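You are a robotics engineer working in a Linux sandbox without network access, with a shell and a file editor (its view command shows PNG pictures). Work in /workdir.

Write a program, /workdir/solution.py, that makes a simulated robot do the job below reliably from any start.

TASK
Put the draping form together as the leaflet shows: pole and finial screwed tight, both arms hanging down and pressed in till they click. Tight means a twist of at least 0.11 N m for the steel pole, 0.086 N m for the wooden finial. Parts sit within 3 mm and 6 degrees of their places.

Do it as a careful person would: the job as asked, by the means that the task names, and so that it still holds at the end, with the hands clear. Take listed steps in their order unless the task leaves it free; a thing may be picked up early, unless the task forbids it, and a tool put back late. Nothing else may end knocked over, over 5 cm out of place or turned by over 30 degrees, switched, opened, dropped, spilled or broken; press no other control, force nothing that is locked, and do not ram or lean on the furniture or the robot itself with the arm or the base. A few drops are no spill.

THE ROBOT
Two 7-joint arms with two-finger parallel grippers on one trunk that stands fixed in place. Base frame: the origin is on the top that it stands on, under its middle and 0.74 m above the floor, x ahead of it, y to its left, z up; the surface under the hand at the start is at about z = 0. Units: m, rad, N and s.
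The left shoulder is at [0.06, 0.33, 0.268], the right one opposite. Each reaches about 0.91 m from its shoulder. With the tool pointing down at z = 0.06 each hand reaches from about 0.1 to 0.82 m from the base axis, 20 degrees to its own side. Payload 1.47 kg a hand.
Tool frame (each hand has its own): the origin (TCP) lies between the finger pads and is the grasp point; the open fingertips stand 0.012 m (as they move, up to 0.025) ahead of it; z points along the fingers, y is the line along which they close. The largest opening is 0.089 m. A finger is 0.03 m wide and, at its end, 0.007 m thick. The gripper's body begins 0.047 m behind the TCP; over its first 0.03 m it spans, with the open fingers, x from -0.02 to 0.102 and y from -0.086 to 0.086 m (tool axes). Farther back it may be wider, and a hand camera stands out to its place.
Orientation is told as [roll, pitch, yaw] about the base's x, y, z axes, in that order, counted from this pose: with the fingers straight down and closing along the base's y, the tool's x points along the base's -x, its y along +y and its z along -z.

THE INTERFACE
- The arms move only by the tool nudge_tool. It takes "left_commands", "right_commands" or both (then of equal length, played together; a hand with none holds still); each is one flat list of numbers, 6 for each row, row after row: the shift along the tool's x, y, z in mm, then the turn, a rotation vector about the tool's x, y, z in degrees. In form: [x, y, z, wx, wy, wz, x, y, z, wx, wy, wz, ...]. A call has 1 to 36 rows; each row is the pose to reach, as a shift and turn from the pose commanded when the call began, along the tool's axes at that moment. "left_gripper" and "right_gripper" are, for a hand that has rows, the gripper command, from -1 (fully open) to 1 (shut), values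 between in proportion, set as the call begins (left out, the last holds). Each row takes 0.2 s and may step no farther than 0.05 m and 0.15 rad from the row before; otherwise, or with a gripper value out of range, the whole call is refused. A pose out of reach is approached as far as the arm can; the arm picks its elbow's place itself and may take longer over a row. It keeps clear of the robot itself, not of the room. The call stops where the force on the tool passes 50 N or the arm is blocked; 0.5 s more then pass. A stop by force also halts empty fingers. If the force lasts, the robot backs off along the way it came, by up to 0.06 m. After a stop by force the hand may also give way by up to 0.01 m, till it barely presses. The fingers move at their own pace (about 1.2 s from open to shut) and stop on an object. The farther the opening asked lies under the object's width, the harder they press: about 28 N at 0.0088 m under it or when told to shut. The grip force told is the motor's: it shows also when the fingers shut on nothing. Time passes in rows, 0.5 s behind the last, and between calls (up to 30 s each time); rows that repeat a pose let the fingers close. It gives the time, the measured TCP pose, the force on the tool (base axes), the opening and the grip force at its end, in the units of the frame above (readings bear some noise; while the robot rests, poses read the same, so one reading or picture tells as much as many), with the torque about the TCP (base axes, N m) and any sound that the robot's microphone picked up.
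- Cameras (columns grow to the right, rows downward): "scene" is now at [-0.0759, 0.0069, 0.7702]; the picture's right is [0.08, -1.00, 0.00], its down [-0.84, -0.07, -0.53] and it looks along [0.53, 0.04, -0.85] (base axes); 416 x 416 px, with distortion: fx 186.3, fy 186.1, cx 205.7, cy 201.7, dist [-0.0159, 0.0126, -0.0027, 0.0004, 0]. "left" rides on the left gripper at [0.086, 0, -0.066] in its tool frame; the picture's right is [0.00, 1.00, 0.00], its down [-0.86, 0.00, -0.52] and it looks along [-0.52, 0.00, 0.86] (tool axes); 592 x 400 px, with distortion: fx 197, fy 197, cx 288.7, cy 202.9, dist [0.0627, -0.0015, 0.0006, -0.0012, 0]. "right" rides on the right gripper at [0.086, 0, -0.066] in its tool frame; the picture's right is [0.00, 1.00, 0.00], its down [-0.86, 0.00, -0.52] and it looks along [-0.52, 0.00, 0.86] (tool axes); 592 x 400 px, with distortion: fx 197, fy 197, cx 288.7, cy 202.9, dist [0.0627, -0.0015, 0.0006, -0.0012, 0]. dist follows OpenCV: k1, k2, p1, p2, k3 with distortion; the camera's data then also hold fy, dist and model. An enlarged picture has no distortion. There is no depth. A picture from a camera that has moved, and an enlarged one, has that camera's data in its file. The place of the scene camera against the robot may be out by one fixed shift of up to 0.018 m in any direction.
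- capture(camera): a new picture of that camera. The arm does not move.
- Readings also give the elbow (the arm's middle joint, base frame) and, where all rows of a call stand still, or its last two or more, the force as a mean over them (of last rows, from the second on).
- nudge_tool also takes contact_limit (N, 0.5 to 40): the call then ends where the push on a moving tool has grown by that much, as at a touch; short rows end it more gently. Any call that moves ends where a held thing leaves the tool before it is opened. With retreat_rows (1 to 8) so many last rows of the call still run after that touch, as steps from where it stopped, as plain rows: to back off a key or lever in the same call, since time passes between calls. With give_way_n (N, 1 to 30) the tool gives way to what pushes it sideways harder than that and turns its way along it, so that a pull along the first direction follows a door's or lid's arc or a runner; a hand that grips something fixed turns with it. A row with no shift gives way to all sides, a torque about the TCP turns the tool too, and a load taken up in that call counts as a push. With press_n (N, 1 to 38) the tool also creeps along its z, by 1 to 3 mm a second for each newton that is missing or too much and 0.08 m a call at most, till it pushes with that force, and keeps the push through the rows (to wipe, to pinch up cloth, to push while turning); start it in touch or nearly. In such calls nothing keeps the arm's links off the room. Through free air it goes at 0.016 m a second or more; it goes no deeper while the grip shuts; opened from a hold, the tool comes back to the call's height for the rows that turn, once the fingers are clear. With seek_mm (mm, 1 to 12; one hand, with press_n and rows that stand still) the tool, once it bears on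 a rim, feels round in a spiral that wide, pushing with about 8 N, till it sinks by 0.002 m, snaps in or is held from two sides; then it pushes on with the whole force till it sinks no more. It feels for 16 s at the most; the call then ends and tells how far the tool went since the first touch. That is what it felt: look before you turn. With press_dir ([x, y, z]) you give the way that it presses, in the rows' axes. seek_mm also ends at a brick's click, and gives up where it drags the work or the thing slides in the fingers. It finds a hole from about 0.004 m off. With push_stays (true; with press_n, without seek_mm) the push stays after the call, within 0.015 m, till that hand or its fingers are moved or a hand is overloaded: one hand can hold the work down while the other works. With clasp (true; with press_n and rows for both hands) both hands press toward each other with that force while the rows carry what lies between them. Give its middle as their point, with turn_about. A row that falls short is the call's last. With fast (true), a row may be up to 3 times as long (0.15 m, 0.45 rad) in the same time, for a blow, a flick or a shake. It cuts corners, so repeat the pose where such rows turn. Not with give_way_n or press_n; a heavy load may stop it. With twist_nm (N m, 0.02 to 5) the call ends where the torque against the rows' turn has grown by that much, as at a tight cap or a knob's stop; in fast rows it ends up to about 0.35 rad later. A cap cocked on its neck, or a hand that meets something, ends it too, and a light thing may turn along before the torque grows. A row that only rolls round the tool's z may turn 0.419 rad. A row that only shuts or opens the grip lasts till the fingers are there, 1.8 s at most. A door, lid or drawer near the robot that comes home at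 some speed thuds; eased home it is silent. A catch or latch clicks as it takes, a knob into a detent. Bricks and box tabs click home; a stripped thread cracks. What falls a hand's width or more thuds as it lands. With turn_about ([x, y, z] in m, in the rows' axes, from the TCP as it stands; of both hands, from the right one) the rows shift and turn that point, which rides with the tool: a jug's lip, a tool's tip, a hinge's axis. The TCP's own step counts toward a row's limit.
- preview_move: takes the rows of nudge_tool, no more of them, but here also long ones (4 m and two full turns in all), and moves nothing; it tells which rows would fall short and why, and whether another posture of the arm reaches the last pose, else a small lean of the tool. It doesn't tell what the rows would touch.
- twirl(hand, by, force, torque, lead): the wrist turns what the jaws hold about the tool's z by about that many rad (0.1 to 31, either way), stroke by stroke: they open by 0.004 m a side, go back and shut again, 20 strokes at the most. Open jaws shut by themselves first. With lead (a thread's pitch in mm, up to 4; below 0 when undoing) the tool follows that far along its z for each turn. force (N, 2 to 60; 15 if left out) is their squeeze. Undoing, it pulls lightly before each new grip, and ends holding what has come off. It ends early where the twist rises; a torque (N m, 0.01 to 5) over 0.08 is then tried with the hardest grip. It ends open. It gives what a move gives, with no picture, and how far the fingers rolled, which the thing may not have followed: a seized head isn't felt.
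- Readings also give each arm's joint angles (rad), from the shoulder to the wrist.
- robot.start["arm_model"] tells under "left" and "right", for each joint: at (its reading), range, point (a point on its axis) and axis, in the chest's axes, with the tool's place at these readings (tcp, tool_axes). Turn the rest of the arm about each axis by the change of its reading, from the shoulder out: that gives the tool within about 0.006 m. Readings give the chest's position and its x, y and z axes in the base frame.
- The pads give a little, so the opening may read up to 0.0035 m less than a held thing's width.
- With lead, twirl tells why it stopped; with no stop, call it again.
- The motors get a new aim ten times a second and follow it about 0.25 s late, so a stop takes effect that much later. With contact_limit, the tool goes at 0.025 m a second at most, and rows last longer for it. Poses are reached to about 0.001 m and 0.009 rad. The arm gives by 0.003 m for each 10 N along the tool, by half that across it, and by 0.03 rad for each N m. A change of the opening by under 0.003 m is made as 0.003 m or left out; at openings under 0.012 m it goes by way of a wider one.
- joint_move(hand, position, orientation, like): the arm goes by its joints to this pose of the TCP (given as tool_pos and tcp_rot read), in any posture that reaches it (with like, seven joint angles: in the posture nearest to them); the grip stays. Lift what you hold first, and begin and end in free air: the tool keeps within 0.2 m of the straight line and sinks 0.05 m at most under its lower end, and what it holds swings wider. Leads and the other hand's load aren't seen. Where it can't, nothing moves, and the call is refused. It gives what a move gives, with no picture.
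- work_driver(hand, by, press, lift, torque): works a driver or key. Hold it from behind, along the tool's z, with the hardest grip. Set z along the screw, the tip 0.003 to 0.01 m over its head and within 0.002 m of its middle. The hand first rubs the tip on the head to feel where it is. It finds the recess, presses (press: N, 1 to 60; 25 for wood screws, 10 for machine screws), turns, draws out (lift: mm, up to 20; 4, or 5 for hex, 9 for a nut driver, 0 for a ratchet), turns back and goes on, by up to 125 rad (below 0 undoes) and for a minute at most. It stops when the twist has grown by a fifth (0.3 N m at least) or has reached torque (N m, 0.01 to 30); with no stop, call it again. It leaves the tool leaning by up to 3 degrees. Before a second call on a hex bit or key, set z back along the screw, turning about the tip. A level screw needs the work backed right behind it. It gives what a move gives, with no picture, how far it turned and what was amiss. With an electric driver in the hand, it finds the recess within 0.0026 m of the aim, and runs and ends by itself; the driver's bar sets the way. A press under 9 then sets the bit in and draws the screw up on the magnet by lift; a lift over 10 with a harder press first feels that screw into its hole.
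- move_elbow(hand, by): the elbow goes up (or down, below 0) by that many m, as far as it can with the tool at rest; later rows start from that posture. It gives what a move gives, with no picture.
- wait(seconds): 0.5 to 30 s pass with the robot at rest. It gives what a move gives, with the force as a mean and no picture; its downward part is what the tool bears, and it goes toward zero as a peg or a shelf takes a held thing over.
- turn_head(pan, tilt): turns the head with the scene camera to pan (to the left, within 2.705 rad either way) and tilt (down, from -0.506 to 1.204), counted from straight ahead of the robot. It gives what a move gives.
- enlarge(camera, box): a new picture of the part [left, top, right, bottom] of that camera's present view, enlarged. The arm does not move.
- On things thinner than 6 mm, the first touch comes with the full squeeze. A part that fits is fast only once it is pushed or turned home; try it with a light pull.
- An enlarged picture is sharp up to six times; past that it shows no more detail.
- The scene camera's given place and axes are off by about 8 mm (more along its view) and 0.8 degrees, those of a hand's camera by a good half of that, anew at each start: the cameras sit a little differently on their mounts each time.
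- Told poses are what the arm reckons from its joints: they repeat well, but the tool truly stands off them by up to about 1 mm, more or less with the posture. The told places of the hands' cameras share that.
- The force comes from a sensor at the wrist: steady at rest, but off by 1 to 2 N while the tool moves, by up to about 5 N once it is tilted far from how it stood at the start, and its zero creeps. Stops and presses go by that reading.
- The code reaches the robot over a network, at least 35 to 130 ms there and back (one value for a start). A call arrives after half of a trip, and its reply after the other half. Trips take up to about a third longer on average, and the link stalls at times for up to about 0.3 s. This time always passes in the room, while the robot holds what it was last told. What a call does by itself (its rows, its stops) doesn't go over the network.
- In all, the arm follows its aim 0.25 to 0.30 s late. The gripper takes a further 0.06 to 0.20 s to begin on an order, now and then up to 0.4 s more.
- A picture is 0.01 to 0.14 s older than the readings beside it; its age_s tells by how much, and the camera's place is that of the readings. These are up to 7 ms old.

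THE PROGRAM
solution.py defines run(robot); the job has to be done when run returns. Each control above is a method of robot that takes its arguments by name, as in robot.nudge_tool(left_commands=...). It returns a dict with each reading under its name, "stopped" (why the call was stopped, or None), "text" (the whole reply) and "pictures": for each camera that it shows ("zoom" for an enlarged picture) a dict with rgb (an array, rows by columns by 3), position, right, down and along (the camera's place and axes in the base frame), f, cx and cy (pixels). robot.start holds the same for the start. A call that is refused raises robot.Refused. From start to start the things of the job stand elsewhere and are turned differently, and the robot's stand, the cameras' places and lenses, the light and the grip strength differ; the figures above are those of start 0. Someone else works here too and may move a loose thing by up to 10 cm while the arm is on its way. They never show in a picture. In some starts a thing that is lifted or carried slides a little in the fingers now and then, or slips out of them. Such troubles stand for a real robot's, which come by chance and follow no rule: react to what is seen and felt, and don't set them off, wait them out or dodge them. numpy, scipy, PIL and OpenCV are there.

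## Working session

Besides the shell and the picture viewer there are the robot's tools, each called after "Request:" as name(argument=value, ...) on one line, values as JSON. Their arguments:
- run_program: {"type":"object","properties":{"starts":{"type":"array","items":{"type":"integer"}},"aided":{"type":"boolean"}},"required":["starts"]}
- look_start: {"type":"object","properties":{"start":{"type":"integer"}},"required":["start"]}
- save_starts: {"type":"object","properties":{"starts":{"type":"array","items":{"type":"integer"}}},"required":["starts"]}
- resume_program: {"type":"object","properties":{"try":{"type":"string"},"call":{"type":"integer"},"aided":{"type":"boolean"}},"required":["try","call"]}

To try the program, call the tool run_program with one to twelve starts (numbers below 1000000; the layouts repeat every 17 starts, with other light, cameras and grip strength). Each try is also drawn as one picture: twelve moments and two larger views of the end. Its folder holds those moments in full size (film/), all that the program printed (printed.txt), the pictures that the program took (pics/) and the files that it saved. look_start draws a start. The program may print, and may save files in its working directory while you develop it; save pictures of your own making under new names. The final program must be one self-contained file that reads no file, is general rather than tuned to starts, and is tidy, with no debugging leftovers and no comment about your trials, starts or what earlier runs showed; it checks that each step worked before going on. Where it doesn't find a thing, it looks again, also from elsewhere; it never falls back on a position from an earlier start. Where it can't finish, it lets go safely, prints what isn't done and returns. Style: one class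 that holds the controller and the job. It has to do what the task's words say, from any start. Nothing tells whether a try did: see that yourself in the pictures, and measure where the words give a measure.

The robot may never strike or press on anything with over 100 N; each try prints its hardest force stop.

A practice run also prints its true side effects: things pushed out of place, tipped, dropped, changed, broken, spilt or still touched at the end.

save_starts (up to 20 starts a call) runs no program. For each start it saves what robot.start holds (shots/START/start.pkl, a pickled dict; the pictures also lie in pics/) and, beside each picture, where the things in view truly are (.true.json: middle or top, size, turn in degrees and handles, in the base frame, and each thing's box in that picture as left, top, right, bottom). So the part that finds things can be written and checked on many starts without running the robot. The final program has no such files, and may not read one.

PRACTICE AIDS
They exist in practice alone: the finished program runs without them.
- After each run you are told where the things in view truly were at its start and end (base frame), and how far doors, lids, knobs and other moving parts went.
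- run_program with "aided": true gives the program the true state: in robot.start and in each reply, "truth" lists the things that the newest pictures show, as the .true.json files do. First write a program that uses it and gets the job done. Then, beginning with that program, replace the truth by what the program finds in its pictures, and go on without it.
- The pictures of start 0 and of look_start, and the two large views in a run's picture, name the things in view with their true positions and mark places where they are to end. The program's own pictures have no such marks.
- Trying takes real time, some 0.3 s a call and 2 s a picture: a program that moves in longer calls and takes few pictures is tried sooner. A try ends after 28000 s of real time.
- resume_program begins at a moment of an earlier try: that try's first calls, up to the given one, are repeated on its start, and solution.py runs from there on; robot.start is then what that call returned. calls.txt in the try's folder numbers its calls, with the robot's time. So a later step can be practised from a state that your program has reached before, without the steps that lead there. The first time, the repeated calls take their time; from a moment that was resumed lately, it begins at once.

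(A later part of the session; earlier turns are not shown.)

View /workdir/dev/a.png

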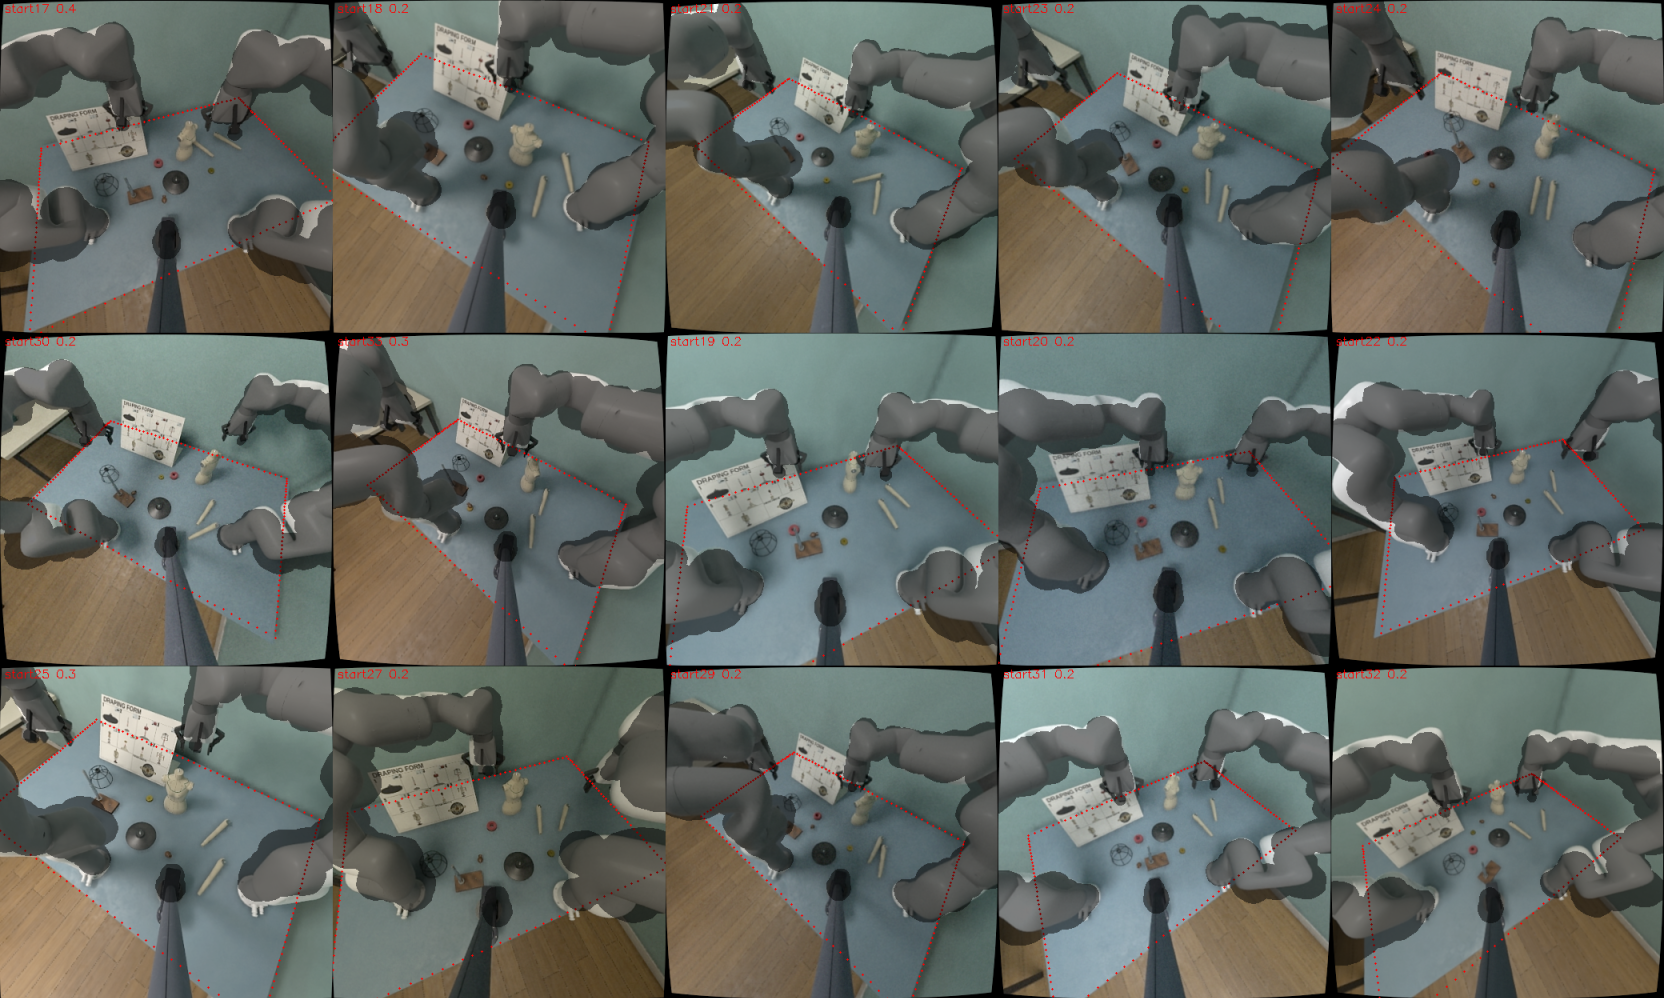

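```bash
cd /workdir; ls; wc -l src/*.py dev/*.py; cat src/00_head.py src/05_shapes.py src/07_parts.py src/10_class.py
```

```text
dev
pics
runs
shots
solution.py
src
start0
   114 src/00_head.py
    38 src/05_shapes.py
   151 src/07_parts.py
    31 src/10_class.py
   382 src/20_robot.py
   290 src/30_vision.py
   110 src/35_finding.py
   226 src/40_handling.py
   193 src/60_job.py
   199 src/70_arms.py
     8 dev/build.py
    16 dev/data.py
    62 dev/devbase.py
    12 dev/e1.py
    24 dev/e2.py
    26 dev/e3.py
    45 dev/e4.py
     7 dev/e5.py
     6 dev/e6.py
    33 dev/e7.py
  1734 dev/job.py
     7 dev/lay2.py
    16 dev/layouts.py
    78 dev/lib.py
    14 dev/mont.py
    16 dev/ortho.py
    33 dev/shapefit.py
    33 dev/spheres.py
    12 dev/t1.py
    11 dev/t10.py
    22 dev/t11.py
    21 dev/t2.py
    20 dev/t3.py
    10 dev/t4.py
     9 dev/t5.py
    15 dev/t6.py
    29 dev/t7.py
    11 dev/t8.py
    11 dev/t9.py
    27 dev/tools.py
  4102 total
"""Puts the draping form together: pole, pincushion, cage, torso, neck plate, finial and both arms."""
from types import SimpleNamespace

import cv2
import numpy as np
from scipy import ndimage
from scipy.spatial.transform import Rotation

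HANDS = ('left', 'right')
OTHER = {'left': 'right', 'right': 'left'}
X, Y, Z = np.eye(3)
DEG = np.pi / 180
MM = 1e-3
FULL_OPENING = 0.089


# Poses are 4 x 4 matrices; lengths are in metres and angles in radians.

def unit(vector):
    vector = np.asarray(vector, float)
    return vector / np.maximum(np.linalg.norm(vector, axis=-1, keepdims=True), 1e-12)


def shift(*offset):
    pose = np.eye(4)
    pose[:3, 3] = offset[0] if len(offset) == 1 else offset
    return pose


def turn(rotation_vector):
    pose = np.eye(4)
    pose[:3, :3] = Rotation.from_rotvec(np.array(rotation_vector, float)).as_matrix()
    return pose


def frame(origin, z_axis, y_hint):
    """The pose with this origin and z axis whose y axis lies nearest to the hint."""
    pose = shift(origin)
    pose[:3, 2] = unit(z_axis)
    pose[:3, 0] = unit(np.cross(y_hint, pose[:3, 2]))
    pose[:3, 1] = np.cross(pose[:3, 2], pose[:3, 0])
    return pose


def inverse(pose):
    return np.linalg.inv(pose)


def place(pose, points):
    return np.asarray(points, float) @ pose[:3, :3].T + pose[:3, 3]


def rotation_vector(pose):
    return Rotation.from_matrix(pose[..., :3, :3]).as_rotvec()


def heading(angle):
    return np.array([np.cos(angle), np.sin(angle), 0.0])


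def bearing(vector):
    return float(np.arctan2(vector[1], vector[0]))


def angle_between(first, second):
    return float(np.arccos(np.clip(unit(first) @ unit(second), -1, 1)))


def blend(first, second, share):
    """The pose that share of the straight way from the first pose to the second."""
    step = inverse(first) @ second
    return first @ shift(step[:3, 3] * share) @ turn(rotation_vector(step) * share)


def cylinder(low, high, radius, pose=np.eye(4)):
    """A solid for collision checks: its pose, half sizes and the rounding of its upright edges."""
    return pose @ shift(0, 0, (low + high) / 2), (0, 0, (high - low) / 2), radius


def box(low, high, pose=np.eye(4)):
    low, high = np.array(low, float), np.array(high, float)
    return pose @ shift((low + high) / 2), tuple((high - low) / 2), 0


def fingertip_reach(opening):
    """How far the fingertips stand ahead of the TCP; they swing forward as they close."""
    return 0.012 + 0.055 * (np.sqrt(1 - ((opening / 2 - 0.009) / 0.055) ** 2) - 0.764)


FINGERS_DOWN = np.diag([-1.0, 1.0, -1.0, 1.0])
HAND_CAMERA = frame((0.086, 0, -0.066), (-0.5183, 0, 0.8552), (-0.8552, 0, -0.5183))

# The right arm as balls (link, x, y, z, radius), stretched upward and counted from its shoulder.
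ARM_BALLS = np.array([
    (0, 0, 0, -.24, .064), (0, 0, 0, -.16, .052), (1, 0, 0, -.08, .052), (1, 0, 0, 0, .06), (1, 0, .05, 0, .055),
    (2, 0, .097, 0, .058), (2, 0, .097, .06, .052), (2, 0, .095, .125, .056), (2, 0, .05, .135, .048),
    (2, 0, 0, .15, .052), (3, .005, 0, .22, .05), (3, .0525, 0, .293, .058), (4, .0525, -.075, .293, .056),
    (4, .015, -.08, .345, .05), (4, -.025, -.07, .39, .053), (4, -.025, 0, .41, .052), (5, -.025, 0, .47, .048),
    (5, -.025, -.005, .525, .048), (5, -.025, -.05, .575, .04), (5, -.025, -.06, .6355, .042),
    (6, -.025, 0, .6355, .047), (6, -.065, 0, .655, .05), (6, -.101, 0, .635, .047), (6, -.101, 0, .69, .045)])

# The gripper's body, camera and fittings as balls (x, y, z, radius) in the tool frame.
HAND_BALLS = np.array(
    [(0, y, -.067, .027) for y in (-.028, 0, .028)] + [(0, y, -.098, .033) for y in (-.022, .022)]
    + [(0, y, -.132, .038) for y in (-.014, .014)] + [(0, y, -.165, .04) for y in (-.012, .012)]
    + [(.091, 0, -.08, .019), (.07, 0, -.096, .011), (.05, 0, -.11, .012)]
    + [(-.044, y, z, .015) for y in (-.008, .008) for z in (-.088, -.107)])

# The post that carries the head.
POST = [cylinder(0, .09, .055), box((-.16, -.036, .08), (.062, .036, .11)),
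        box((-.018, -.018, 0), (.018, .018, .66), shift(0, 0, .1) @ turn(-Y * 13.5 * DEG)),
        box((-.22, -.08, .68), (-.04, .08, .86))]



def loft(rings, crease=30 * DEG):
    """A skin over closed rings of points: its triangles, and its edges with the normals on either side."""
    rings = np.asarray(rings, float)
    after = np.roll(rings, -1, axis=1)
    normals = unit(np.cross(after[1:] - rings[:-1], rings[1:] - after[:-1]))
    triangles = np.concatenate([np.stack([rings[:-1], after[:-1], after[1:]], 2),
                                np.stack([rings[:-1], after[1:], rings[1:]], 2)]).reshape(-1, 3, 3)
    edges = np.concatenate([np.stack([rings[1:-1], after[1:-1], normals[:-1], normals[1:]], 2),
                            np.stack([rings[:-1], rings[1:], np.roll(normals, 1, axis=1), normals], 2)]).reshape(-1, 4, 3)
    return SimpleNamespace(triangles=triangles, edges=edges,
                           sharp=(edges[:, 2] * edges[:, 3]).sum(axis=1) < np.cos(crease))


def lathe(profile, pose=np.eye(4), sides=32, crease=30 * DEG):
    """A turned shape from (radius, height) pairs in mm, listed from the bottom outward and up."""
    angles = np.arange(sides) * 2 * np.pi / sides
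    return loft([place(pose, np.c_[radius * np.cos(angles), radius * np.sin(angles), np.full(sides, height)] * MM)
                 for radius, height in profile], crease)


def slab(low, high, pose=np.eye(4)):
    """A box between two corners given in mm."""
    corners = np.array([(low[0], low[1]), (high[0], low[1]), (high[0], high[1]), (low[0], high[1])], float)
    middle = np.tile(corners.mean(axis=0), (4, 1))
    return loft([place(pose, np.c_[ring, np.full(4, height)] * MM)
                 for ring, height in ((middle, low[2]), (corners, low[2]), (corners, high[2]), (middle, high[2]))])


def joined(*skins):
    return SimpleNamespace(**{field: np.concatenate([getattr(skin, field) for skin in skins])
                              for field in ('triangles', 'edges', 'sharp')})

def moved(skin, pose):
    edges = np.concatenate([place(pose, skin.edges[:, :2]), skin.edges[:, 2:] @ pose[:3, :3].T], axis=1)
    return SimpleNamespace(triangles=place(pose, skin.triangles), edges=edges, sharp=skin.sharp)


def rod(start, end, radius):
    start, end = np.array(start, float), np.array(end, float)
    length = np.linalg.norm(end - start)
    return lathe([(radius, 0), (radius, length)], frame(start * MM, end - start, (.3, 1, 0)), sides=6, crease=np.pi)


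def hoop(radius, height, across, upward, sides=32):
    angles = np.arange(10) * np.pi / 4
    return lathe(np.c_[radius + across * np.cos(angles), height + upward * np.sin(angles)], sides=sides, crease=np.pi)


def torso_body():
    """The torso's skin: oval sections with the bust on the side of -y."""
    angles = np.arange(36) * np.pi / 18
    rings = []
    for z, width, depth in (
            (0, 0, 0), (0, 55.8, 39.4), (20, 57.7, 40.7), (40, 54.2, 37.9), (60, 48.1, 33.3), (85, 39.8, 27.1),
            (100, 40.1, 27.8), (120, 44.5, 31), (131, 46.9, 32.6), (142, 48.8, 34.2), (153, 50.2, 34.9),
            (165, 51.7, 32.9), (185, 52.3, 26.4), (200, 50.8, 21.5), (209, 39, 18.6), (215, 24.6, 18.4),
            (221, 18, 17.9), (230, 17.3, 17.3), (245.3, 17, 17), (245.3, 0, 0)):
        x, y = width * np.cos(angles), depth * np.sin(angles)
        bust = 12.6 * np.exp(-((np.abs(x) - 20.2) / 14.75) ** 2 - ((z - 142.7) / 17.55) ** 2)
        rings.append(np.c_[x, y - bust * (y < 0), np.full(len(x), z)] * MM)
    return loft(rings, 50 * DEG)


def circle_of_balls(count, distance, height, radius):
    return [(*(distance * heading(2 * np.pi * index / count) + height * Z), radius) for index in range(count)]


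def part(skins, solids, balls=(), colour='steel', grain=3, rests=(np.eye(4),), period=360):
    """A thing: its looks, its solids for keeping clear of it, and balls round it for when it is carried.

    The grain is how finely it is searched for, in mm. It can come to rest in the attitudes of rests, and
    upright it looks the same again after a turn by the period, in degrees."""
    skin = joined(*skins)
    points = np.unique(skin.triangles.reshape(-1, 3).round(4), axis=0)
    first, second, third = skin.triangles.transpose(1, 0, 2)
    areas = np.linalg.norm(np.cross(second - first, third - first), axis=1)
    random = np.random.default_rng(0)
    chosen = skin.triangles[random.choice(len(areas), 48, p=areas / areas.sum())]
    middle = (points.min(axis=0) + points.max(axis=0)) / 2
    return SimpleNamespace(
        skin=skin, solids=solids, balls=balls, colour=colour, grain=grain * MM, rests=rests, period=period * DEG,
        points=points, middle=middle, radius=np.linalg.norm(points - middle, axis=1).max(),
        samples=np.einsum('nk,nka->na', random.dirichlet((1, 1, 1), 48), chosen))


def tipped(*angles):
    return [turn(Y * angle * DEG) for angle in angles]


# Colours as the logarithms of red over green, blue over green and green, less those of the table; and their spreads.
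COLOURS = {
    'table': ((0, 0, -.1), (.09, .055, .7)), 'linen': ((.26, -.28, .2), (.09, .06, .45)),
    'paper': ((.21, -.14, .35), (.07, .05, .35)), 'wood': ((.52, -.42, -.55), (.13, .16, .55)),
    'brass': ((.44, -1.15, -.1), (.16, .35, .8)), 'velvet': ((1.05, 0, -.85), (.3, .15, .6)),
    'iron': ((.15, -.1, -1), (.09, .07, .5)), 'steel': ((.1, -.05, -.2), (.15, .1, .7))}

TABLE_SIZE = np.array([1.4, 0.85])
LEAN = shift(0, -.0965, 0) @ turn(-X * 27 * DEG)
SOCKETS = [turn(Z * side) @ frame((.064, 0, .186), -X, Y) for side in (0, np.pi)]
LIMB = shift(0, 0, -.0129) @ turn(Y * 86.8 * DEG)
PARTS = {
    'foot': part(
        [lathe([(0, 0), (69.5, 0), (69.5, 6.5), (46.3, 13.6), (20.6, 18.4), (18.3, 22.2), (15.1, 29.7), (0, 29.7)],
               sides=48, crease=50 * DEG), lathe([(4, 29.7), (4, 39), (3, 42.5), (0, 42.5)], sides=16, crease=50 * DEG)],
        [cylinder(0, .012, .07), cylinder(0, .018, .05), cylinder(0, .043, .02)], colour='iron', grain=5, period=0),
    'pole': part(
        [lathe([(0, 0), (12.4, 0), (12.4, 15), (7.5, 15), (7.5, 124.5), (5, 124.5), (5, 202.8), (3.5, 205.3), (0, 205.3)],
               sides=24, crease=50 * DEG)],
        [cylinder(0, .015, .0125), cylinder(0, .125, .0075), cylinder(0, .206, .005)],
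        [(0, 0, .01, .014)] + [(0, 0, z, .009) for z in np.arange(.035, .2, .02)], rests=tipped(0, 92.3), period=0),
    'ring': part(
        [lathe([(9, 7), (9, 0), (27.1, 0), (27.1, 7), (9, 7)]), hoop(18.1, 13.4, 9.4, 10.9)],
        [cylinder(0, .024, .0275)], circle_of_balls(8, .016, .012, .013), 'velvet', rests=tipped(0, 180), period=0),
    'cage': part(
        [lathe([(5.6, 70), (5.6, 62.2), (12.1, 62.2), (12.1, 78), (6.8, 78), (5.6, 76.8), (5.6, 70)], sides=24, crease=40 * DEG),
         hoop(46.6, 57.5, 2, 2), hoop(56.8, 1.9, 2, 2)]
        + [rod(inner * heading(angle) + high * Z, outer * heading(angle) + low * Z, 1.9)
           for angle in np.arange(6) * np.pi / 3 for inner, high, outer, low in ((11, 66.2, 46.6, 57.5), (46.6, 57.5, 56.8, 1.9))],
        [cylinder(0, .03, .059), cylinder(0, .062, .053), cylinder(0, .078, .0125)],
        circle_of_balls(10, .041, .014, .02) + circle_of_balls(8, .033, .046, .02), 'iron', period=60),
    'plate': part(
        [lathe([(3.5, 4), (3.5, 0), (18.6, 0), (16.5, 8.3), (15.8, 9), (4.1, 9), (3.5, 8.4), (3.5, 4)], crease=35 * DEG)],
        [cylinder(0, .009, .0187)], circle_of_balls(6, .012, .005, .008), 'brass', 2, tipped(0, 180), 0),
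    'finial': part(
        [lathe([(3.4, 8), (3.4, 1), (4.1, 0), (9, 0), (9.6, .6), (7, 10.1), (12, 16), (13.55, 23.1), (11.6, 31.1),
                (7, 35.5), (3.85, 38.6), (2, 41.3), (0, 41.8)], crease=42 * DEG)],
        [cylinder(0, .042, .007), cylinder(0, .01, .0096), cylinder(.014, .034, .0136)],
        [(0, 0, .006, .011), (0, 0, .025, .017)], 'wood', 2, tipped(0, 80, 133), 0),
    'torso': part(
        [torso_body(), lathe([(2.9, 245.3), (2.9, 260.5), (1.6, 262), (0, 262)], sides=12, crease=60 * DEG)]
        + [lathe([(0, 8), (4.25, 8), (4.25, 1), (5, 0), (13.6, 0), (14.2, 2), (16.5, 8), (16.5, 22)], socket) for socket in SOCKETS],
        [(shift(0, 0, .03), (.017, 0, .03), .041), (shift(0, 0, .09), (.014, 0, .03), .033),
         (shift(0, -.005, .145), (.014, 0, .027), .041), (shift(0, 0, .191), (.042, 0, .02), .028),
         cylinder(.2, .246, .0185), cylinder(.24, .262, .003)],
        [(x, 0, z, radius) for side in (-1, 1) for x, z, radius in (
            (side * .02, .04, .042), (side * .012, .09, .033), (side * .015, .14, .045), (side * .04, .187, .03))]
        + [(0, 0, .232, .023)] + [(1.7 * x, y, z, r) for x, y, z, r in circle_of_balls(8, .024, .014, .018)],
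        'linen', 6),
    'arm': part(
        [lathe([(0, -169), (6.85, -169), (9.6, -130), (10.75, -105), (10.5, -85), (12.05, -45), (13.2, -15), (13.2, 2),
                (11.4, 9), (7.7, 13), (0, 15.8)], LIMB, sides=24, crease=50 * DEG),
         lathe([(10.8, -4.1), (10.8, 0), (4, 0), (4, 7.7), (2.8, 9.1), (0, 9.1)], sides=20, crease=50 * DEG)],
        [cylinder(-.085, .016, .0133, LIMB), cylinder(-.169, -.085, .011, LIMB), cylinder(-.004, .009, .006)],
        [(*place(LIMB, (0, 0, z)), .014) for z in np.linspace(-.16, .003, 9)] + [(0, 0, .003, .008)], 'linen', 5,
        [turn(Y * -2.1 * DEG) @ turn(X * roll * DEG) @ turn(Y * 3.2 * DEG) for roll in (-30, 30)]),
    'block': part([slab((-60, -35, 0), (60, 35, 16))], [box((-.06, -.035, 0), (.06, .035, .016)),
                                                       box((-.04, -.01, 0), (.045, .01, .03))], colour='wood', grain=4, period=180),
    'leaflet': part([slab((-210, 0, 0), (210, 2, 297), LEAN)],
                    [box((-.21, 0, 0), (.21, .02, .297), LEAN), box((-.21, .02, 0), (.21, .097, .22))],
                    colour='paper', grain=14),
}
FINIAL_TILTS = 0, 80 * DEG, 133 * DEG
LYING_ARM = frame((-.005, -.0764, .0237), (-.499, -.019, .866), (.867, 0, .499))


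AROUND = np.arange(24) * np.pi / 12


def grip(height, width, depth, tilt=0, aside=0, turns=AROUND, penalty=0, at=np.eye(4)):
    """Ways to hold a thing, from all the sides in turns, at a point that lies depth behind the fingertips.

    The hand leans by tilt, camera up if that is positive; aside moves the point along the pads to their lower edge."""
    tool = shift(0, 0, height) @ FINGERS_DOWN @ turn(Y * tilt * DEG) @ shift(
        aside * np.sign(tilt), 0, depth - fingertip_reach(width))
    return SimpleNamespace(tools=np.array([at @ turn(Z * angle) @ tool for angle in turns]), width=width, penalty=penalty)


GRIPS = {
    'pole': [grip(.2053, .010, .038)],
    'collar': [grip(.0105, .025, .005, tilt, .009) for tilt in (-42, -52, 60, 72)],
    'ring': [grip(.012, .054, .006, -41, .006), grip(.012, .054, .006, 61, .004)],
    'cage': [grip(.0735, .024, .0045, tilt, .008, AROUND[::4]) for tilt in (35, -35, 50)],
    'torso': [grip(.2453, .034, .022)] + [grip(.235, .034, .010, tilt, .004, penalty=1) for tilt in (30, -30)],
    'plate': [grip(.009, .036, .0075)],
    'finial': [grip(.023, .027, .015)],
    'stop': [grip(.187, 0, 0, side * tilt, -.015 * (tilt < 90), [np.pi * (side < 0)], at=turn(Z * angle) @ shift(.049, 0, 0))
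             for tilt in (50, 70, 90) for side in (1, -1) for angle in AROUND if abs(np.sin(angle)) > 0.7],
    'neck': [grip(.2453 - abs(tilt) * 6e-5, .037, .011, tilt, turns=np.array([-90, 90]) * DEG + skew * DEG, penalty=abs(skew) / 15)
             for tilt in (0, 30, -30, 55, -55, 80, -80) for skew in (0, 15, -15, 30, -30)],
    'shoulder': [grip(-.003, .026, .007, side * tilt, -.005 * np.cos(tilt * DEG), [np.pi * (side < 0)], (90 - tilt) / 20,
                      at=frame((0, 0, -.0129), X, Y)) for tilt in (90, 70, 50) for side in (1, -1)],
}

# For each part of the stack: what it sits on and how high, and how far above its seat it meets that part's tip.
SEATS = {'pole': ('foot', .030, .0125), 'ring': ('pole', .015, .1903), 'cage': ('pole', .0623, .0808),
         'torso': ('pole', .1403, .065), 'plate': ('torso', .2453, .0167), 'finial': ('torso', .2543, .0077)}



class Setback(Exception):
    """A step did not work out as it should."""


class DrapingFormJob:
    """Sees, plans and moves both arms to put the draping form together."""

    def __init__(self, robot):
        self.robot = robot
        self.now = {key: value for key, value in robot.start.items() if key != 'pictures'}
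        self.random = np.random.default_rng(0)
        self.arms = {hand: self.read_arm(hand) for hand in HANDS}
        self.aims = {hand: self.tool(hand) for hand in HANDS}
        self.mounts = {camera: np.eye(4) for camera in (*HANDS, 'scene')}
        self.lenses = dict(robot.start['pictures'])
        self.things = {}
        self.form = ['foot']
        self.held = {hand: None for hand in HANDS}
        self.table = np.eye(4)
        self.walls = []
        self.lost = set()
        self.overviews = {}

    def note(self, *words):
        pass

    @staticmethod
    def kind(name):
        return PARTS[name.split()[0]]
```

```bash
cd /workdir; cat src/20_robot.py
```

```text
    # ---- Talking to the robot ----

    def call(self, control, **arguments):
        reply = getattr(self.robot, control)(**arguments)
        self.now.update({key: value for key, value in reply.items() if key != 'pictures'})
        return reply

    def tool(self, hand):
        rotation = np.eye(4)
        rotation[:3, :3] = Rotation.from_euler('xyz', self.now[hand + '_tcp_rot']).as_matrix()
        return shift(self.now[hand + '_tool_pos']) @ rotation @ FINGERS_DOWN

    def joints(self, hand):
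        return np.array(self.now[hand + '_joint angles'], float)

    def opening(self, hand):
        return self.now[hand + '_grip_width']

    def force(self, hand):
        return np.array(self.now[hand + '_force'], float)

    def nudge(self, hand, rows, **options):
        """Plays rows, given as poses in the tool's present frame, and keeps track of where the arm is aimed."""
        numbers = [np.r_[row[:3, 3] / MM, rotation_vector(row) / DEG] for row in rows]
        reply = self.call('nudge_tool', **{hand + '_commands': np.ravel(numbers).tolist()}, **options)
        self.aim_at(hand, self.aims[hand] @ rows[-1])
        if reply['stopped'] or 'press_n' in options:
            self.aims[hand][:3, 3] = self.tool(hand)[:3, 3]
        return reply

    def aim_at(self, hand, pose):
        error = inverse(pose) @ self.tool(hand)
        near = np.linalg.norm(error[:3, 3]) < 0.03 and np.linalg.norm(rotation_vector(error)) < 0.025
        self.aims[hand] = pose.copy() if near else self.tool(hand)
        if np.linalg.norm(error[:3, 3]) > 0.004:
            self.aims[hand][:3, 3] = self.tool(hand)[:3, 3]

    def glide(self, hand, goal, step=0.02, rest=0, **options):
        """Moves the tool straight to a pose; the reply tells whether something stopped it."""
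        way = inverse(self.aims[hand]) @ goal
        count = int(np.ceil(max(np.linalg.norm(way[:3, 3]) / step, np.linalg.norm(rotation_vector(way)) / 0.1, 1)))
        rows = [blend(np.eye(4), way, min(index / count, 1)) for index in range(1, count + rest + 1)]
        while True:
            reply = self.nudge(hand, rows[:36], **options)
            if len(rows) <= 36 or reply['stopped']:
                return reply
            rows = [inverse(rows[35]) @ row for row in rows[36:]]

    def slide(self, hand, offset, **options):
        """Shifts the tool by an offset in the base frame."""
        return self.glide(hand, shift(offset) @ self.aims[hand], **options)

    def slide_both(self, offsets):
        """Shifts both tools at once, each by a small offset in the base frame."""
        reply = self.call('nudge_tool', **{
            hand + '_commands': np.r_[offset @ self.aims[hand][:3, :3] / MM, 0, 0, 0].tolist() * 2
            for hand, offset in offsets.items()})
        for hand, offset in offsets.items():
            self.aims[hand] = shift(offset) @ self.aims[hand]
        return reply

    def rest(self, hand):
        return self.nudge(hand, [np.eye(4)] * 2)

    def steer(self, hand, point, target, slack=0.5 * MM):
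        """Brings a point that rides with the tool onto a target, as nearly as the friction in the joints allows."""
        for share in (1, 0.8, 0.6):
            error = target - place(self.tool(hand), point)
            if np.linalg.norm(error) < slack:
                break
            self.slide(hand, share * error, step=0.01, rest=1)

    def set_opening(self, hand, width):
        command = float(np.clip(1 - 2 * width / FULL_OPENING, -1, 1))
        return self.nudge(hand, [np.eye(4)], **{hand + '_gripper': command})

    # ---- Kinematics ----

    def read_arm(self, hand):
        """The arm's joints as twists about its stretched posture."""
        model = self.now['arm_model'][hand]
        chest = shift(self.now['chest position'])
        chest[:3, :3] = np.array(self.now['chest axes']).T
        tool = shift(model['tcp'])
        tool[:3, :3] = Rotation.from_matrix(np.array(model['tool_axes']).T).as_matrix()
        undo, points, axes, twists = chest, [], [], []
        for point, axis, angle in zip(model['point'], unit(model['axis']), model['at']):
            points.append(place(undo, point))
            axes.append(undo[:3, :3] @ axis)
            undo = undo @ shift(point) @ turn(-angle * axis) @ inverse(shift(point))
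            twist = np.zeros((4, 4))
            twist[:3, :3] = np.cross(np.eye(3), axes[-1])
            twist[:3, 3] = np.cross(points[-1], axes[-1])
            twists.append(twist)
        mirror = np.array([1, 1 if hand == 'right' else -1, 1])
        limits = np.array(model['range'])
        limits[1, 0] = max(limits[1, 0], -1.3)
        return SimpleNamespace(points=np.array(points), axes=np.array(axes), twists=np.array(twists),
                               tool=undo @ tool, limits=limits,
                               balls=points[0] + ARM_BALLS[:, 1:4] * mirror)

    def links(self, hand, postures):
        """For each posture, how each link has moved from the stretched one; the last entry is the tool's pose."""
        arm = self.arms[hand]
        poses = np.empty((len(postures), 9, 4, 4))
        poses[:, 0] = np.eye(4)
        for joint, twist in enumerate(arm.twists):
            angle = postures[:, joint, None, None]
            poses[:, joint + 1] = poses[:, joint] @ (
                np.eye(4) + np.sin(angle) * twist + (1 - np.cos(angle)) * (twist @ twist))
        poses[:, 8] = poses[:, 7] @ arm.tool
        return poses

    def solve(self, hand, goals, postures, rounds):
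        """Moves each posture to its goal; gives the postures, which of them arrived and how freely they move."""
        arm = self.arms[hand]
        postures, busy = postures.copy(), np.arange(len(postures))
        freedom = np.zeros(len(postures))
        for _ in range(rounds):
            poses = self.links(hand, postures[busy])
            tool = poses[:, 8]
            error = np.c_[goals[busy, :3, 3] - tool[:, :3, 3],
                          0.25 * rotation_vector(goals[busy, :3, :3] @ tool[:, :3, :3].transpose(0, 2, 1))]
            axes = np.einsum('njab,jb->nja', poses[:, :7, :3, :3], arm.axes)
            points = np.einsum('njab,jb->nja', poses[:, :7, :3, :3], arm.points) + poses[:, :7, :3, 3]
            jacobian = np.concatenate([np.cross(axes, tool[:, None, :3, 3] - points), 0.25 * axes], axis=2)
            square = jacobian.transpose(0, 2, 1) @ jacobian
            done = np.linalg.norm(error, axis=1) < 3e-4
            if done.any():
                freedom[busy[done]] = np.sqrt(np.maximum(np.linalg.eigvalsh(square[done])[:, 0], 1e-12))
            busy = busy[~done]
            if not len(busy):
                break
            step = (jacobian[~done] @ np.linalg.solve(square[~done] + 4e-4 * np.eye(6), error[~done, :, None]))[..., 0]
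            step *= np.minimum(1, 0.5 / np.abs(step).max(axis=1, keepdims=True))
            postures[busy] = np.clip(postures[busy] + step, arm.limits[:, 0] + 0.2, arm.limits[:, 1] - 0.2)
        return postures, freedom > 0, freedom

    def seeds(self, hand, goals, count):
        """Starting postures for each goal: the present one, and others with the elbow up and the wrist at random."""
        arm = self.arms[hand]
        wrist = goals[:, :3, 3] - 0.25 * goals[:, :3, 2] - arm.points[0]
        seeds = self.random.uniform((-.9, -.8, -.9, .8, -2.8, -1.2, -2.8), (.9, .8, .9, 2.6, 2.8, 2.6, 2.8),
                                    (len(goals), count, 7))
        seeds[:, :, 0] += np.arctan2(wrist[:, 1], wrist[:, 0])[:, None] * arm.axes[0, 2]
        seeds[:, 0] = self.joints(hand)
        return seeds

    # ---- Keeping clear ----

    def hand_balls(self, opening, load=None):
        """Balls round the gripper in the tool frame, and which of them are meant to touch the work."""
        half, tip = opening / 2, fingertip_reach(opening)
        body = [ball for side in (-1, 1) for ball in (
            (0, side * (half + .009), tip - .05, .015), (0, side * (half * .5 + .022), -.046, .016),
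            (0, side * (half * .72 + .044), -.05 - half * .3, .012))]
        fingers = [(x, side * (half + y), tip - z, radius) for side in (-1, 1) for x in (-.008, .008)
                   for y, z, radius in ((.004, .007, .007), (.007, .019, .009), (.007, .033, .009))]
        if load is not None:
            name, grip = load
            balls = np.array(self.kind(name).balls, float)
            fingers += np.c_[place(grip, balls[:, :3]), balls[:, 3]].tolist()
        balls = np.vstack([HAND_BALLS, body, fingers])
        return balls, np.arange(len(balls)) >= len(balls) - len(fingers)

    def arm_balls(self, hand, postures, hand_balls):
        """Centres and radii of all balls of an arm, and the link of each."""
        link = np.r_[ARM_BALLS[:, 0].astype(int), np.full(len(hand_balls), 8)]
        poses = self.links(hand, postures)[:, link]
        local = np.vstack([self.arms[hand].balls, hand_balls[:, :3]])
        centres = np.einsum('nsab,sb->nsa', poses[..., :3, :3], local) + poses[..., :3, 3]
        return centres, np.r_[ARM_BALLS[:, 4], hand_balls[:, 3]], link

    def standing_balls(self, hand, posture=None, balls=None):
        """Centres and radii of an arm's balls, with its load, as it stands now or in the given posture."""
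        posture = self.joints(hand) if posture is None else posture
        balls = self.hand_balls(self.opening(hand), self.held[hand])[0] if balls is None else balls
        centres, radii, _ = self.arm_balls(hand, posture[None], balls)
        return centres[0], radii

    def scenery(self, things=None):
        """All solids as arrays, with the name of the thing that each belongs to."""
        solids = [('room', solid) for solid in POST + self.walls] + [('table', box((-2, -2, -1), (2, 2, 0)))]
        if self.lost:
            height = max(self.kind(name).points[:, 2].max() for name in self.lost) + 0.016
            solids += [('unseen', box((.25, -.9, 0), (.9, .9, height))), ('unseen', box((.05, -.11, 0), (.9, .11, height)))]
        for name, pose in {**self.things, **(things or {})}.items():
            if pose is not None:
                solids += [(name, (pose @ local, half, rounding)) for local, half, rounding in self.kind(name).solids]
        return SimpleNamespace(names=np.array([name for name, _ in solids]),
                               inward=np.array([inverse(solid[0])[:3] for _, solid in solids], np.float32),
                               halves=np.array([solid[1] for _, solid in solids], np.float32),
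                               roundings=np.array([solid[2] for _, solid in solids], np.float32))

    @staticmethod
    def distances(points, scenery):
        """The distance of each point from each solid, below zero inside."""
        flat = np.asarray(points, np.float32).reshape(-1, 3)
        x, y, z = (np.abs(flat @ scenery.inward[:, axis, :3].T + scenery.inward[:, axis, 3]) - scenery.halves[:, axis]
                   for axis in range(3))
        side = np.sqrt(np.maximum(x, 0) ** 2 + np.maximum(y, 0) ** 2) + np.minimum(np.maximum(x, y), 0)
        side -= scenery.roundings
        outside = np.sqrt(np.maximum(side, 0) ** 2 + np.maximum(z, 0) ** 2)
        return (outside + np.minimum(np.maximum(side, z), 0)).reshape(*np.shape(points)[:-1], -1)

    def situation(self, hand, opening=None, load='as now', touching=(), things=None, other='as now'):
        """What a hand has to keep clear of. Its fingers and load may touch the things named in touching."""
        balls, working = self.hand_balls(self.opening(hand) if opening is None else opening,
                                         self.held[hand] if isinstance(load, str) else load)
        scenery = self.scenery(things)
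        return SimpleNamespace(
            hand=hand, balls=balls, working=working, scenery=scenery, close=bool(touching),
            allowed=100 * np.outer(working, np.isin(scenery.names, touching)).astype(np.float32),
            other=self.standing_balls(OTHER[hand]) if isinstance(other, str) else other,
            meeting='hand' in touching)

    def hand_room(self, situation, tools):
        """The room that the gripper alone has to spare at each of these poses."""
        balls = situation.balls
        centres = np.einsum('nab,sb->nsa', tools[:, :3, :3], balls[:, :3]) + tools[:, None, :3, 3]
        room = (self.distances(centres, situation.scenery) + situation.allowed).min(axis=2)
        if situation.other is not None:
            gaps = self.gaps(centres, situation.other[0]) - situation.other[1]
            room = np.minimum(room, gaps.min(axis=2) + 100 * situation.working * situation.meeting - 0.004)
        return (room - balls[:, 3]).min(axis=1) - (0.002 if situation.close else 0.02)

    @staticmethod
    def gaps(first, second):
        square = (first ** 2).sum(-1)[..., None] + (second ** 2).sum(-1)[..., None, :]
        return np.sqrt(np.maximum(square - 2 * first @ np.swapaxes(second, -1, -2), 0))

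    def room(self, situation, postures):
        """The room that the whole arm has to spare in each posture, beyond its safety margins."""
        if len(postures) > 200:
            return np.concatenate([self.room(situation, postures[start:start + 200])
                                   for start in range(0, len(postures), 200)])
        centres, radii, link = self.arm_balls(situation.hand, postures, situation.balls)
        moving = np.flatnonzero((link >= 2) & (link < 8))
        room = self.distances(centres[:, moving], situation.scenery).min(axis=2) - 0.02
        if situation.other is not None:
            room = np.minimum(room, (self.gaps(centres[:, moving], situation.other[0])
                                     - situation.other[1]).min(axis=2) - 0.025)
        room = (room - radii[moving]).min(axis=1)
        inner = np.flatnonzero(link <= 5)
        apart = (link[:, None] - link[inner] >= 3) & ((link[:, None] > 5) | (link[inner] <= 1) | (link[:, None] == 5))
        margin = np.where((link[:, None] == 8) & (link[inner] == 5), 0.005, 0.02)
        own = self.gaps(centres, centres[:, inner]) - radii[:, None] - radii[inner] - margin
        tools = self.links(situation.hand, postures)[:, 8]
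        return np.minimum.reduce([room, own[:, apart].min(axis=1), self.hand_room(situation, tools)])

    # ---- Planning ----

    def rate(self, hand, tracks, situations, start=None, tries=14):
        """Finds the best posture for each track, a row of tool poses with one situation for each.

        Gives the postures at the first pose and their costs, which are infinite where no posture can follow."""
        tracks = np.array(tracks)
        best, costs = np.zeros((len(tracks), 7)), np.full(len(tracks), np.inf)
        rooms = np.min([self.hand_room(situation, tracks[:, index]) for index, situation in enumerate(situations)], 0)
        owner = np.flatnonzero(rooms > 0)
        if not len(owner):
            return best, costs
        start = self.joints(hand) if start is None else start
        postures = self.seeds(hand, tracks[owner, 0], tries)
        postures[:, 0] = start
        postures, owner = postures.reshape(-1, 7), np.repeat(owner, tries)
        first, worst = None, np.zeros(len(owner))
        limits = self.arms[hand].limits
        for index, situation in enumerate(situations):
            moved, fine, freedom = self.solve(hand, tracks[owner, index], postures, 15 if index else 40)
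            if index:
                fine &= np.abs(moved - postures).max(axis=1) < 0.9
            room = np.full(len(owner), -1.0)
            if fine.any():
                room[fine] = self.room(situation, moved[fine])
            slack = np.minimum(moved - limits[:, 0], limits[:, 1] - moved).min(axis=1)
            worst = np.maximum(worst, 2 * np.maximum(1 - room / 0.03, 0) ** 2 + 6 * np.maximum(0.6 - slack, 0)
                               + 60 * np.maximum(0.07 - freedom, 0) + np.maximum(np.abs(moved[:, 2]) - 1, 0))
            keep = (room > 0) & (freedom > 0.02)
            first = (moved if first is None else first)[keep]
            postures, owner, worst = moved[keep], owner[keep], worst[keep]
            if not len(owner):
                return best, costs
        total = worst + 0.15 * np.abs(first - start) @ (1.5, 1.5, 1.5, 1, 1, 1, 0.5)
        for index in np.argsort(-total):
            best[owner[index]], costs[owner[index]] = first[index], total[index]
        return best, costs

    def find_path(self, situation, start, goal):
        """A free way through joint space, as a short list of postures; empty if there is none."""
        weights = np.array([0.7, 0.7, 0.55, 0.55, 0.35, 0.35, 0.15])
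        ends = np.minimum(self.room(situation, np.array([start, goal])), 0) - 1e-4
        limits = self.arms[situation.hand].limits + (0.2, -0.2)

        def free_part(first, second):
            count = int(np.linalg.norm((second - first) * weights) / 0.015) + 2
            postures = first + np.linspace(0, 1, count)[1:, None] * (second - first)
            least = sum(end * (np.linalg.norm((postures - posture) * weights, axis=1) < 0.12)
                        for end, posture in zip(ends, (start, goal)))
            blocked = np.flatnonzero(self.room(situation, postures) < least)
            return postures[:max(blocked[0] - 1, 0)] if len(blocked) else postures, not len(blocked)

        def trace(tree, index):
            return [] if index < 0 else trace(tree, tree[index][1]) + [tree[index][0]]

        def grow(tree, target, longest):
            lengths = np.linalg.norm((np.array([node for node, _ in tree]) - target) * weights, axis=1)
            near = int(lengths.argmin())
            share = min(1, longest / max(lengths[near], 1e-9))
            postures, whole = free_part(tree[near][0], tree[near][0] + share * (target - tree[near][0]))
            if len(postures):
                tree.append((postures[-1], near))
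            return len(postures) > 0, whole and share == 1

        if free_part(start, goal)[1]:
            return [start, goal]
        trees = [(start, -1)], [(goal, -1)]
        for attempt in range(500):
            target = start + self.random.uniform() * (goal - start) + self.random.normal(0, 0.5 + attempt / 200, 7)
            tree, opposite = trees[attempt % 2], trees[1 - attempt % 2]
            if grow(tree, np.clip(target, *limits.T), 0.35)[0] and grow(opposite, tree[-1][0], 9)[1]:
                break
        else:
            return []
        path = trace(trees[0], len(trees[0]) - 1) + trace(trees[1], len(trees[1]) - 1)[::-1][1:]
        for _ in range(2):
            dense = [first + share * (second - first) for first, second in zip(path, path[1:])
                     for share in (0, 1 / 3, 2 / 3)] + [path[-1]]
            path, index = [dense[0]], 0
            while index < len(dense) - 1:
                index = next((far for far in range(len(dense) - 1, index + 1, -1)
                              if free_part(dense[index], dense[far])[1]), index + 1)
                path.append(dense[index])
            path.reverse()
        return path

    def legs(self, hand, first, second):
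        """Splits a joint move until the tool stays near the straight line in each piece."""
        points = self.links(hand, first + np.linspace(0, 1, 13)[:, None] * (second - first))[:, 8, :3, 3]
        stray = np.linalg.norm(points - np.linspace(points[0], points[-1], 13), axis=1).max()
        sink = min(points[0, 2], points[-1, 2]) - points[:, 2].min()
        if stray < 0.1 and sink < 0.025 and np.abs(second - first).max() < 1.6:
            return [second]
        middle = (first + second) / 2
        return self.legs(hand, first, middle) + self.legs(hand, middle, second)

    def travel(self, hand, posture, goal=None):
        """Takes the arm round all obstacles to a posture; tells whether it got there."""
        for berth in (0.015, 0.04, 0, 0):
            situation = self.situation(hand)
            situation.scenery.roundings += berth
            path = self.find_path(situation, self.joints(hand), posture)
            stops = [stop for first, second in zip(path, path[1:]) for stop in self.legs(hand, first, second)]
            if stops and all(self.swing(hand, stop, goal if stop is stops[-1] else None) for stop in stops):
                return True
        return False

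    def swing(self, hand, posture, pose=None):
        """One joint move; tells whether the arm ended as planned."""
        pose = self.links(hand, posture[None])[0, 8] if pose is None else pose
        try:
            reply = self.call(
                'joint_move', hand=hand, position=pose[:3, 3].tolist(), like=posture.tolist(),
                orientation=Rotation.from_matrix((pose @ FINGERS_DOWN)[:3, :3]).as_euler('xyz').tolist())
        except self.robot.Refused as refusal:
            self.note('REFUSED', refusal, self.joints(hand), posture)
            return False
        self.aim_at(hand, pose)
        planned, reached = (self.standing_balls(hand, angles)[0] for angles in (posture, None))
        if reply['stopped'] or np.abs(planned - reached).max() > 0.03: self.note('STRAYED', reply['stopped'], posture, self.joints(hand))
        return not reply['stopped'] and np.abs(planned - reached).max() < 0.03

    def go_to_best(self, hand, tracks, situations, penalties=0):
        """Travels to the first pose of the cheapest track that can be reached and gives its index, or None."""
        postures, costs = self.rate(hand, tracks, situations)
        costs = costs + penalties
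        self.note('  best', hand, len(costs), np.isfinite(costs).sum(), costs.min(), postures[costs.argmin()])
        for index in np.argsort(costs)[:5]:
            if np.isfinite(costs[index]) and self.travel(hand, postures[index], tracks[index][0]):
                return index
        return None
```

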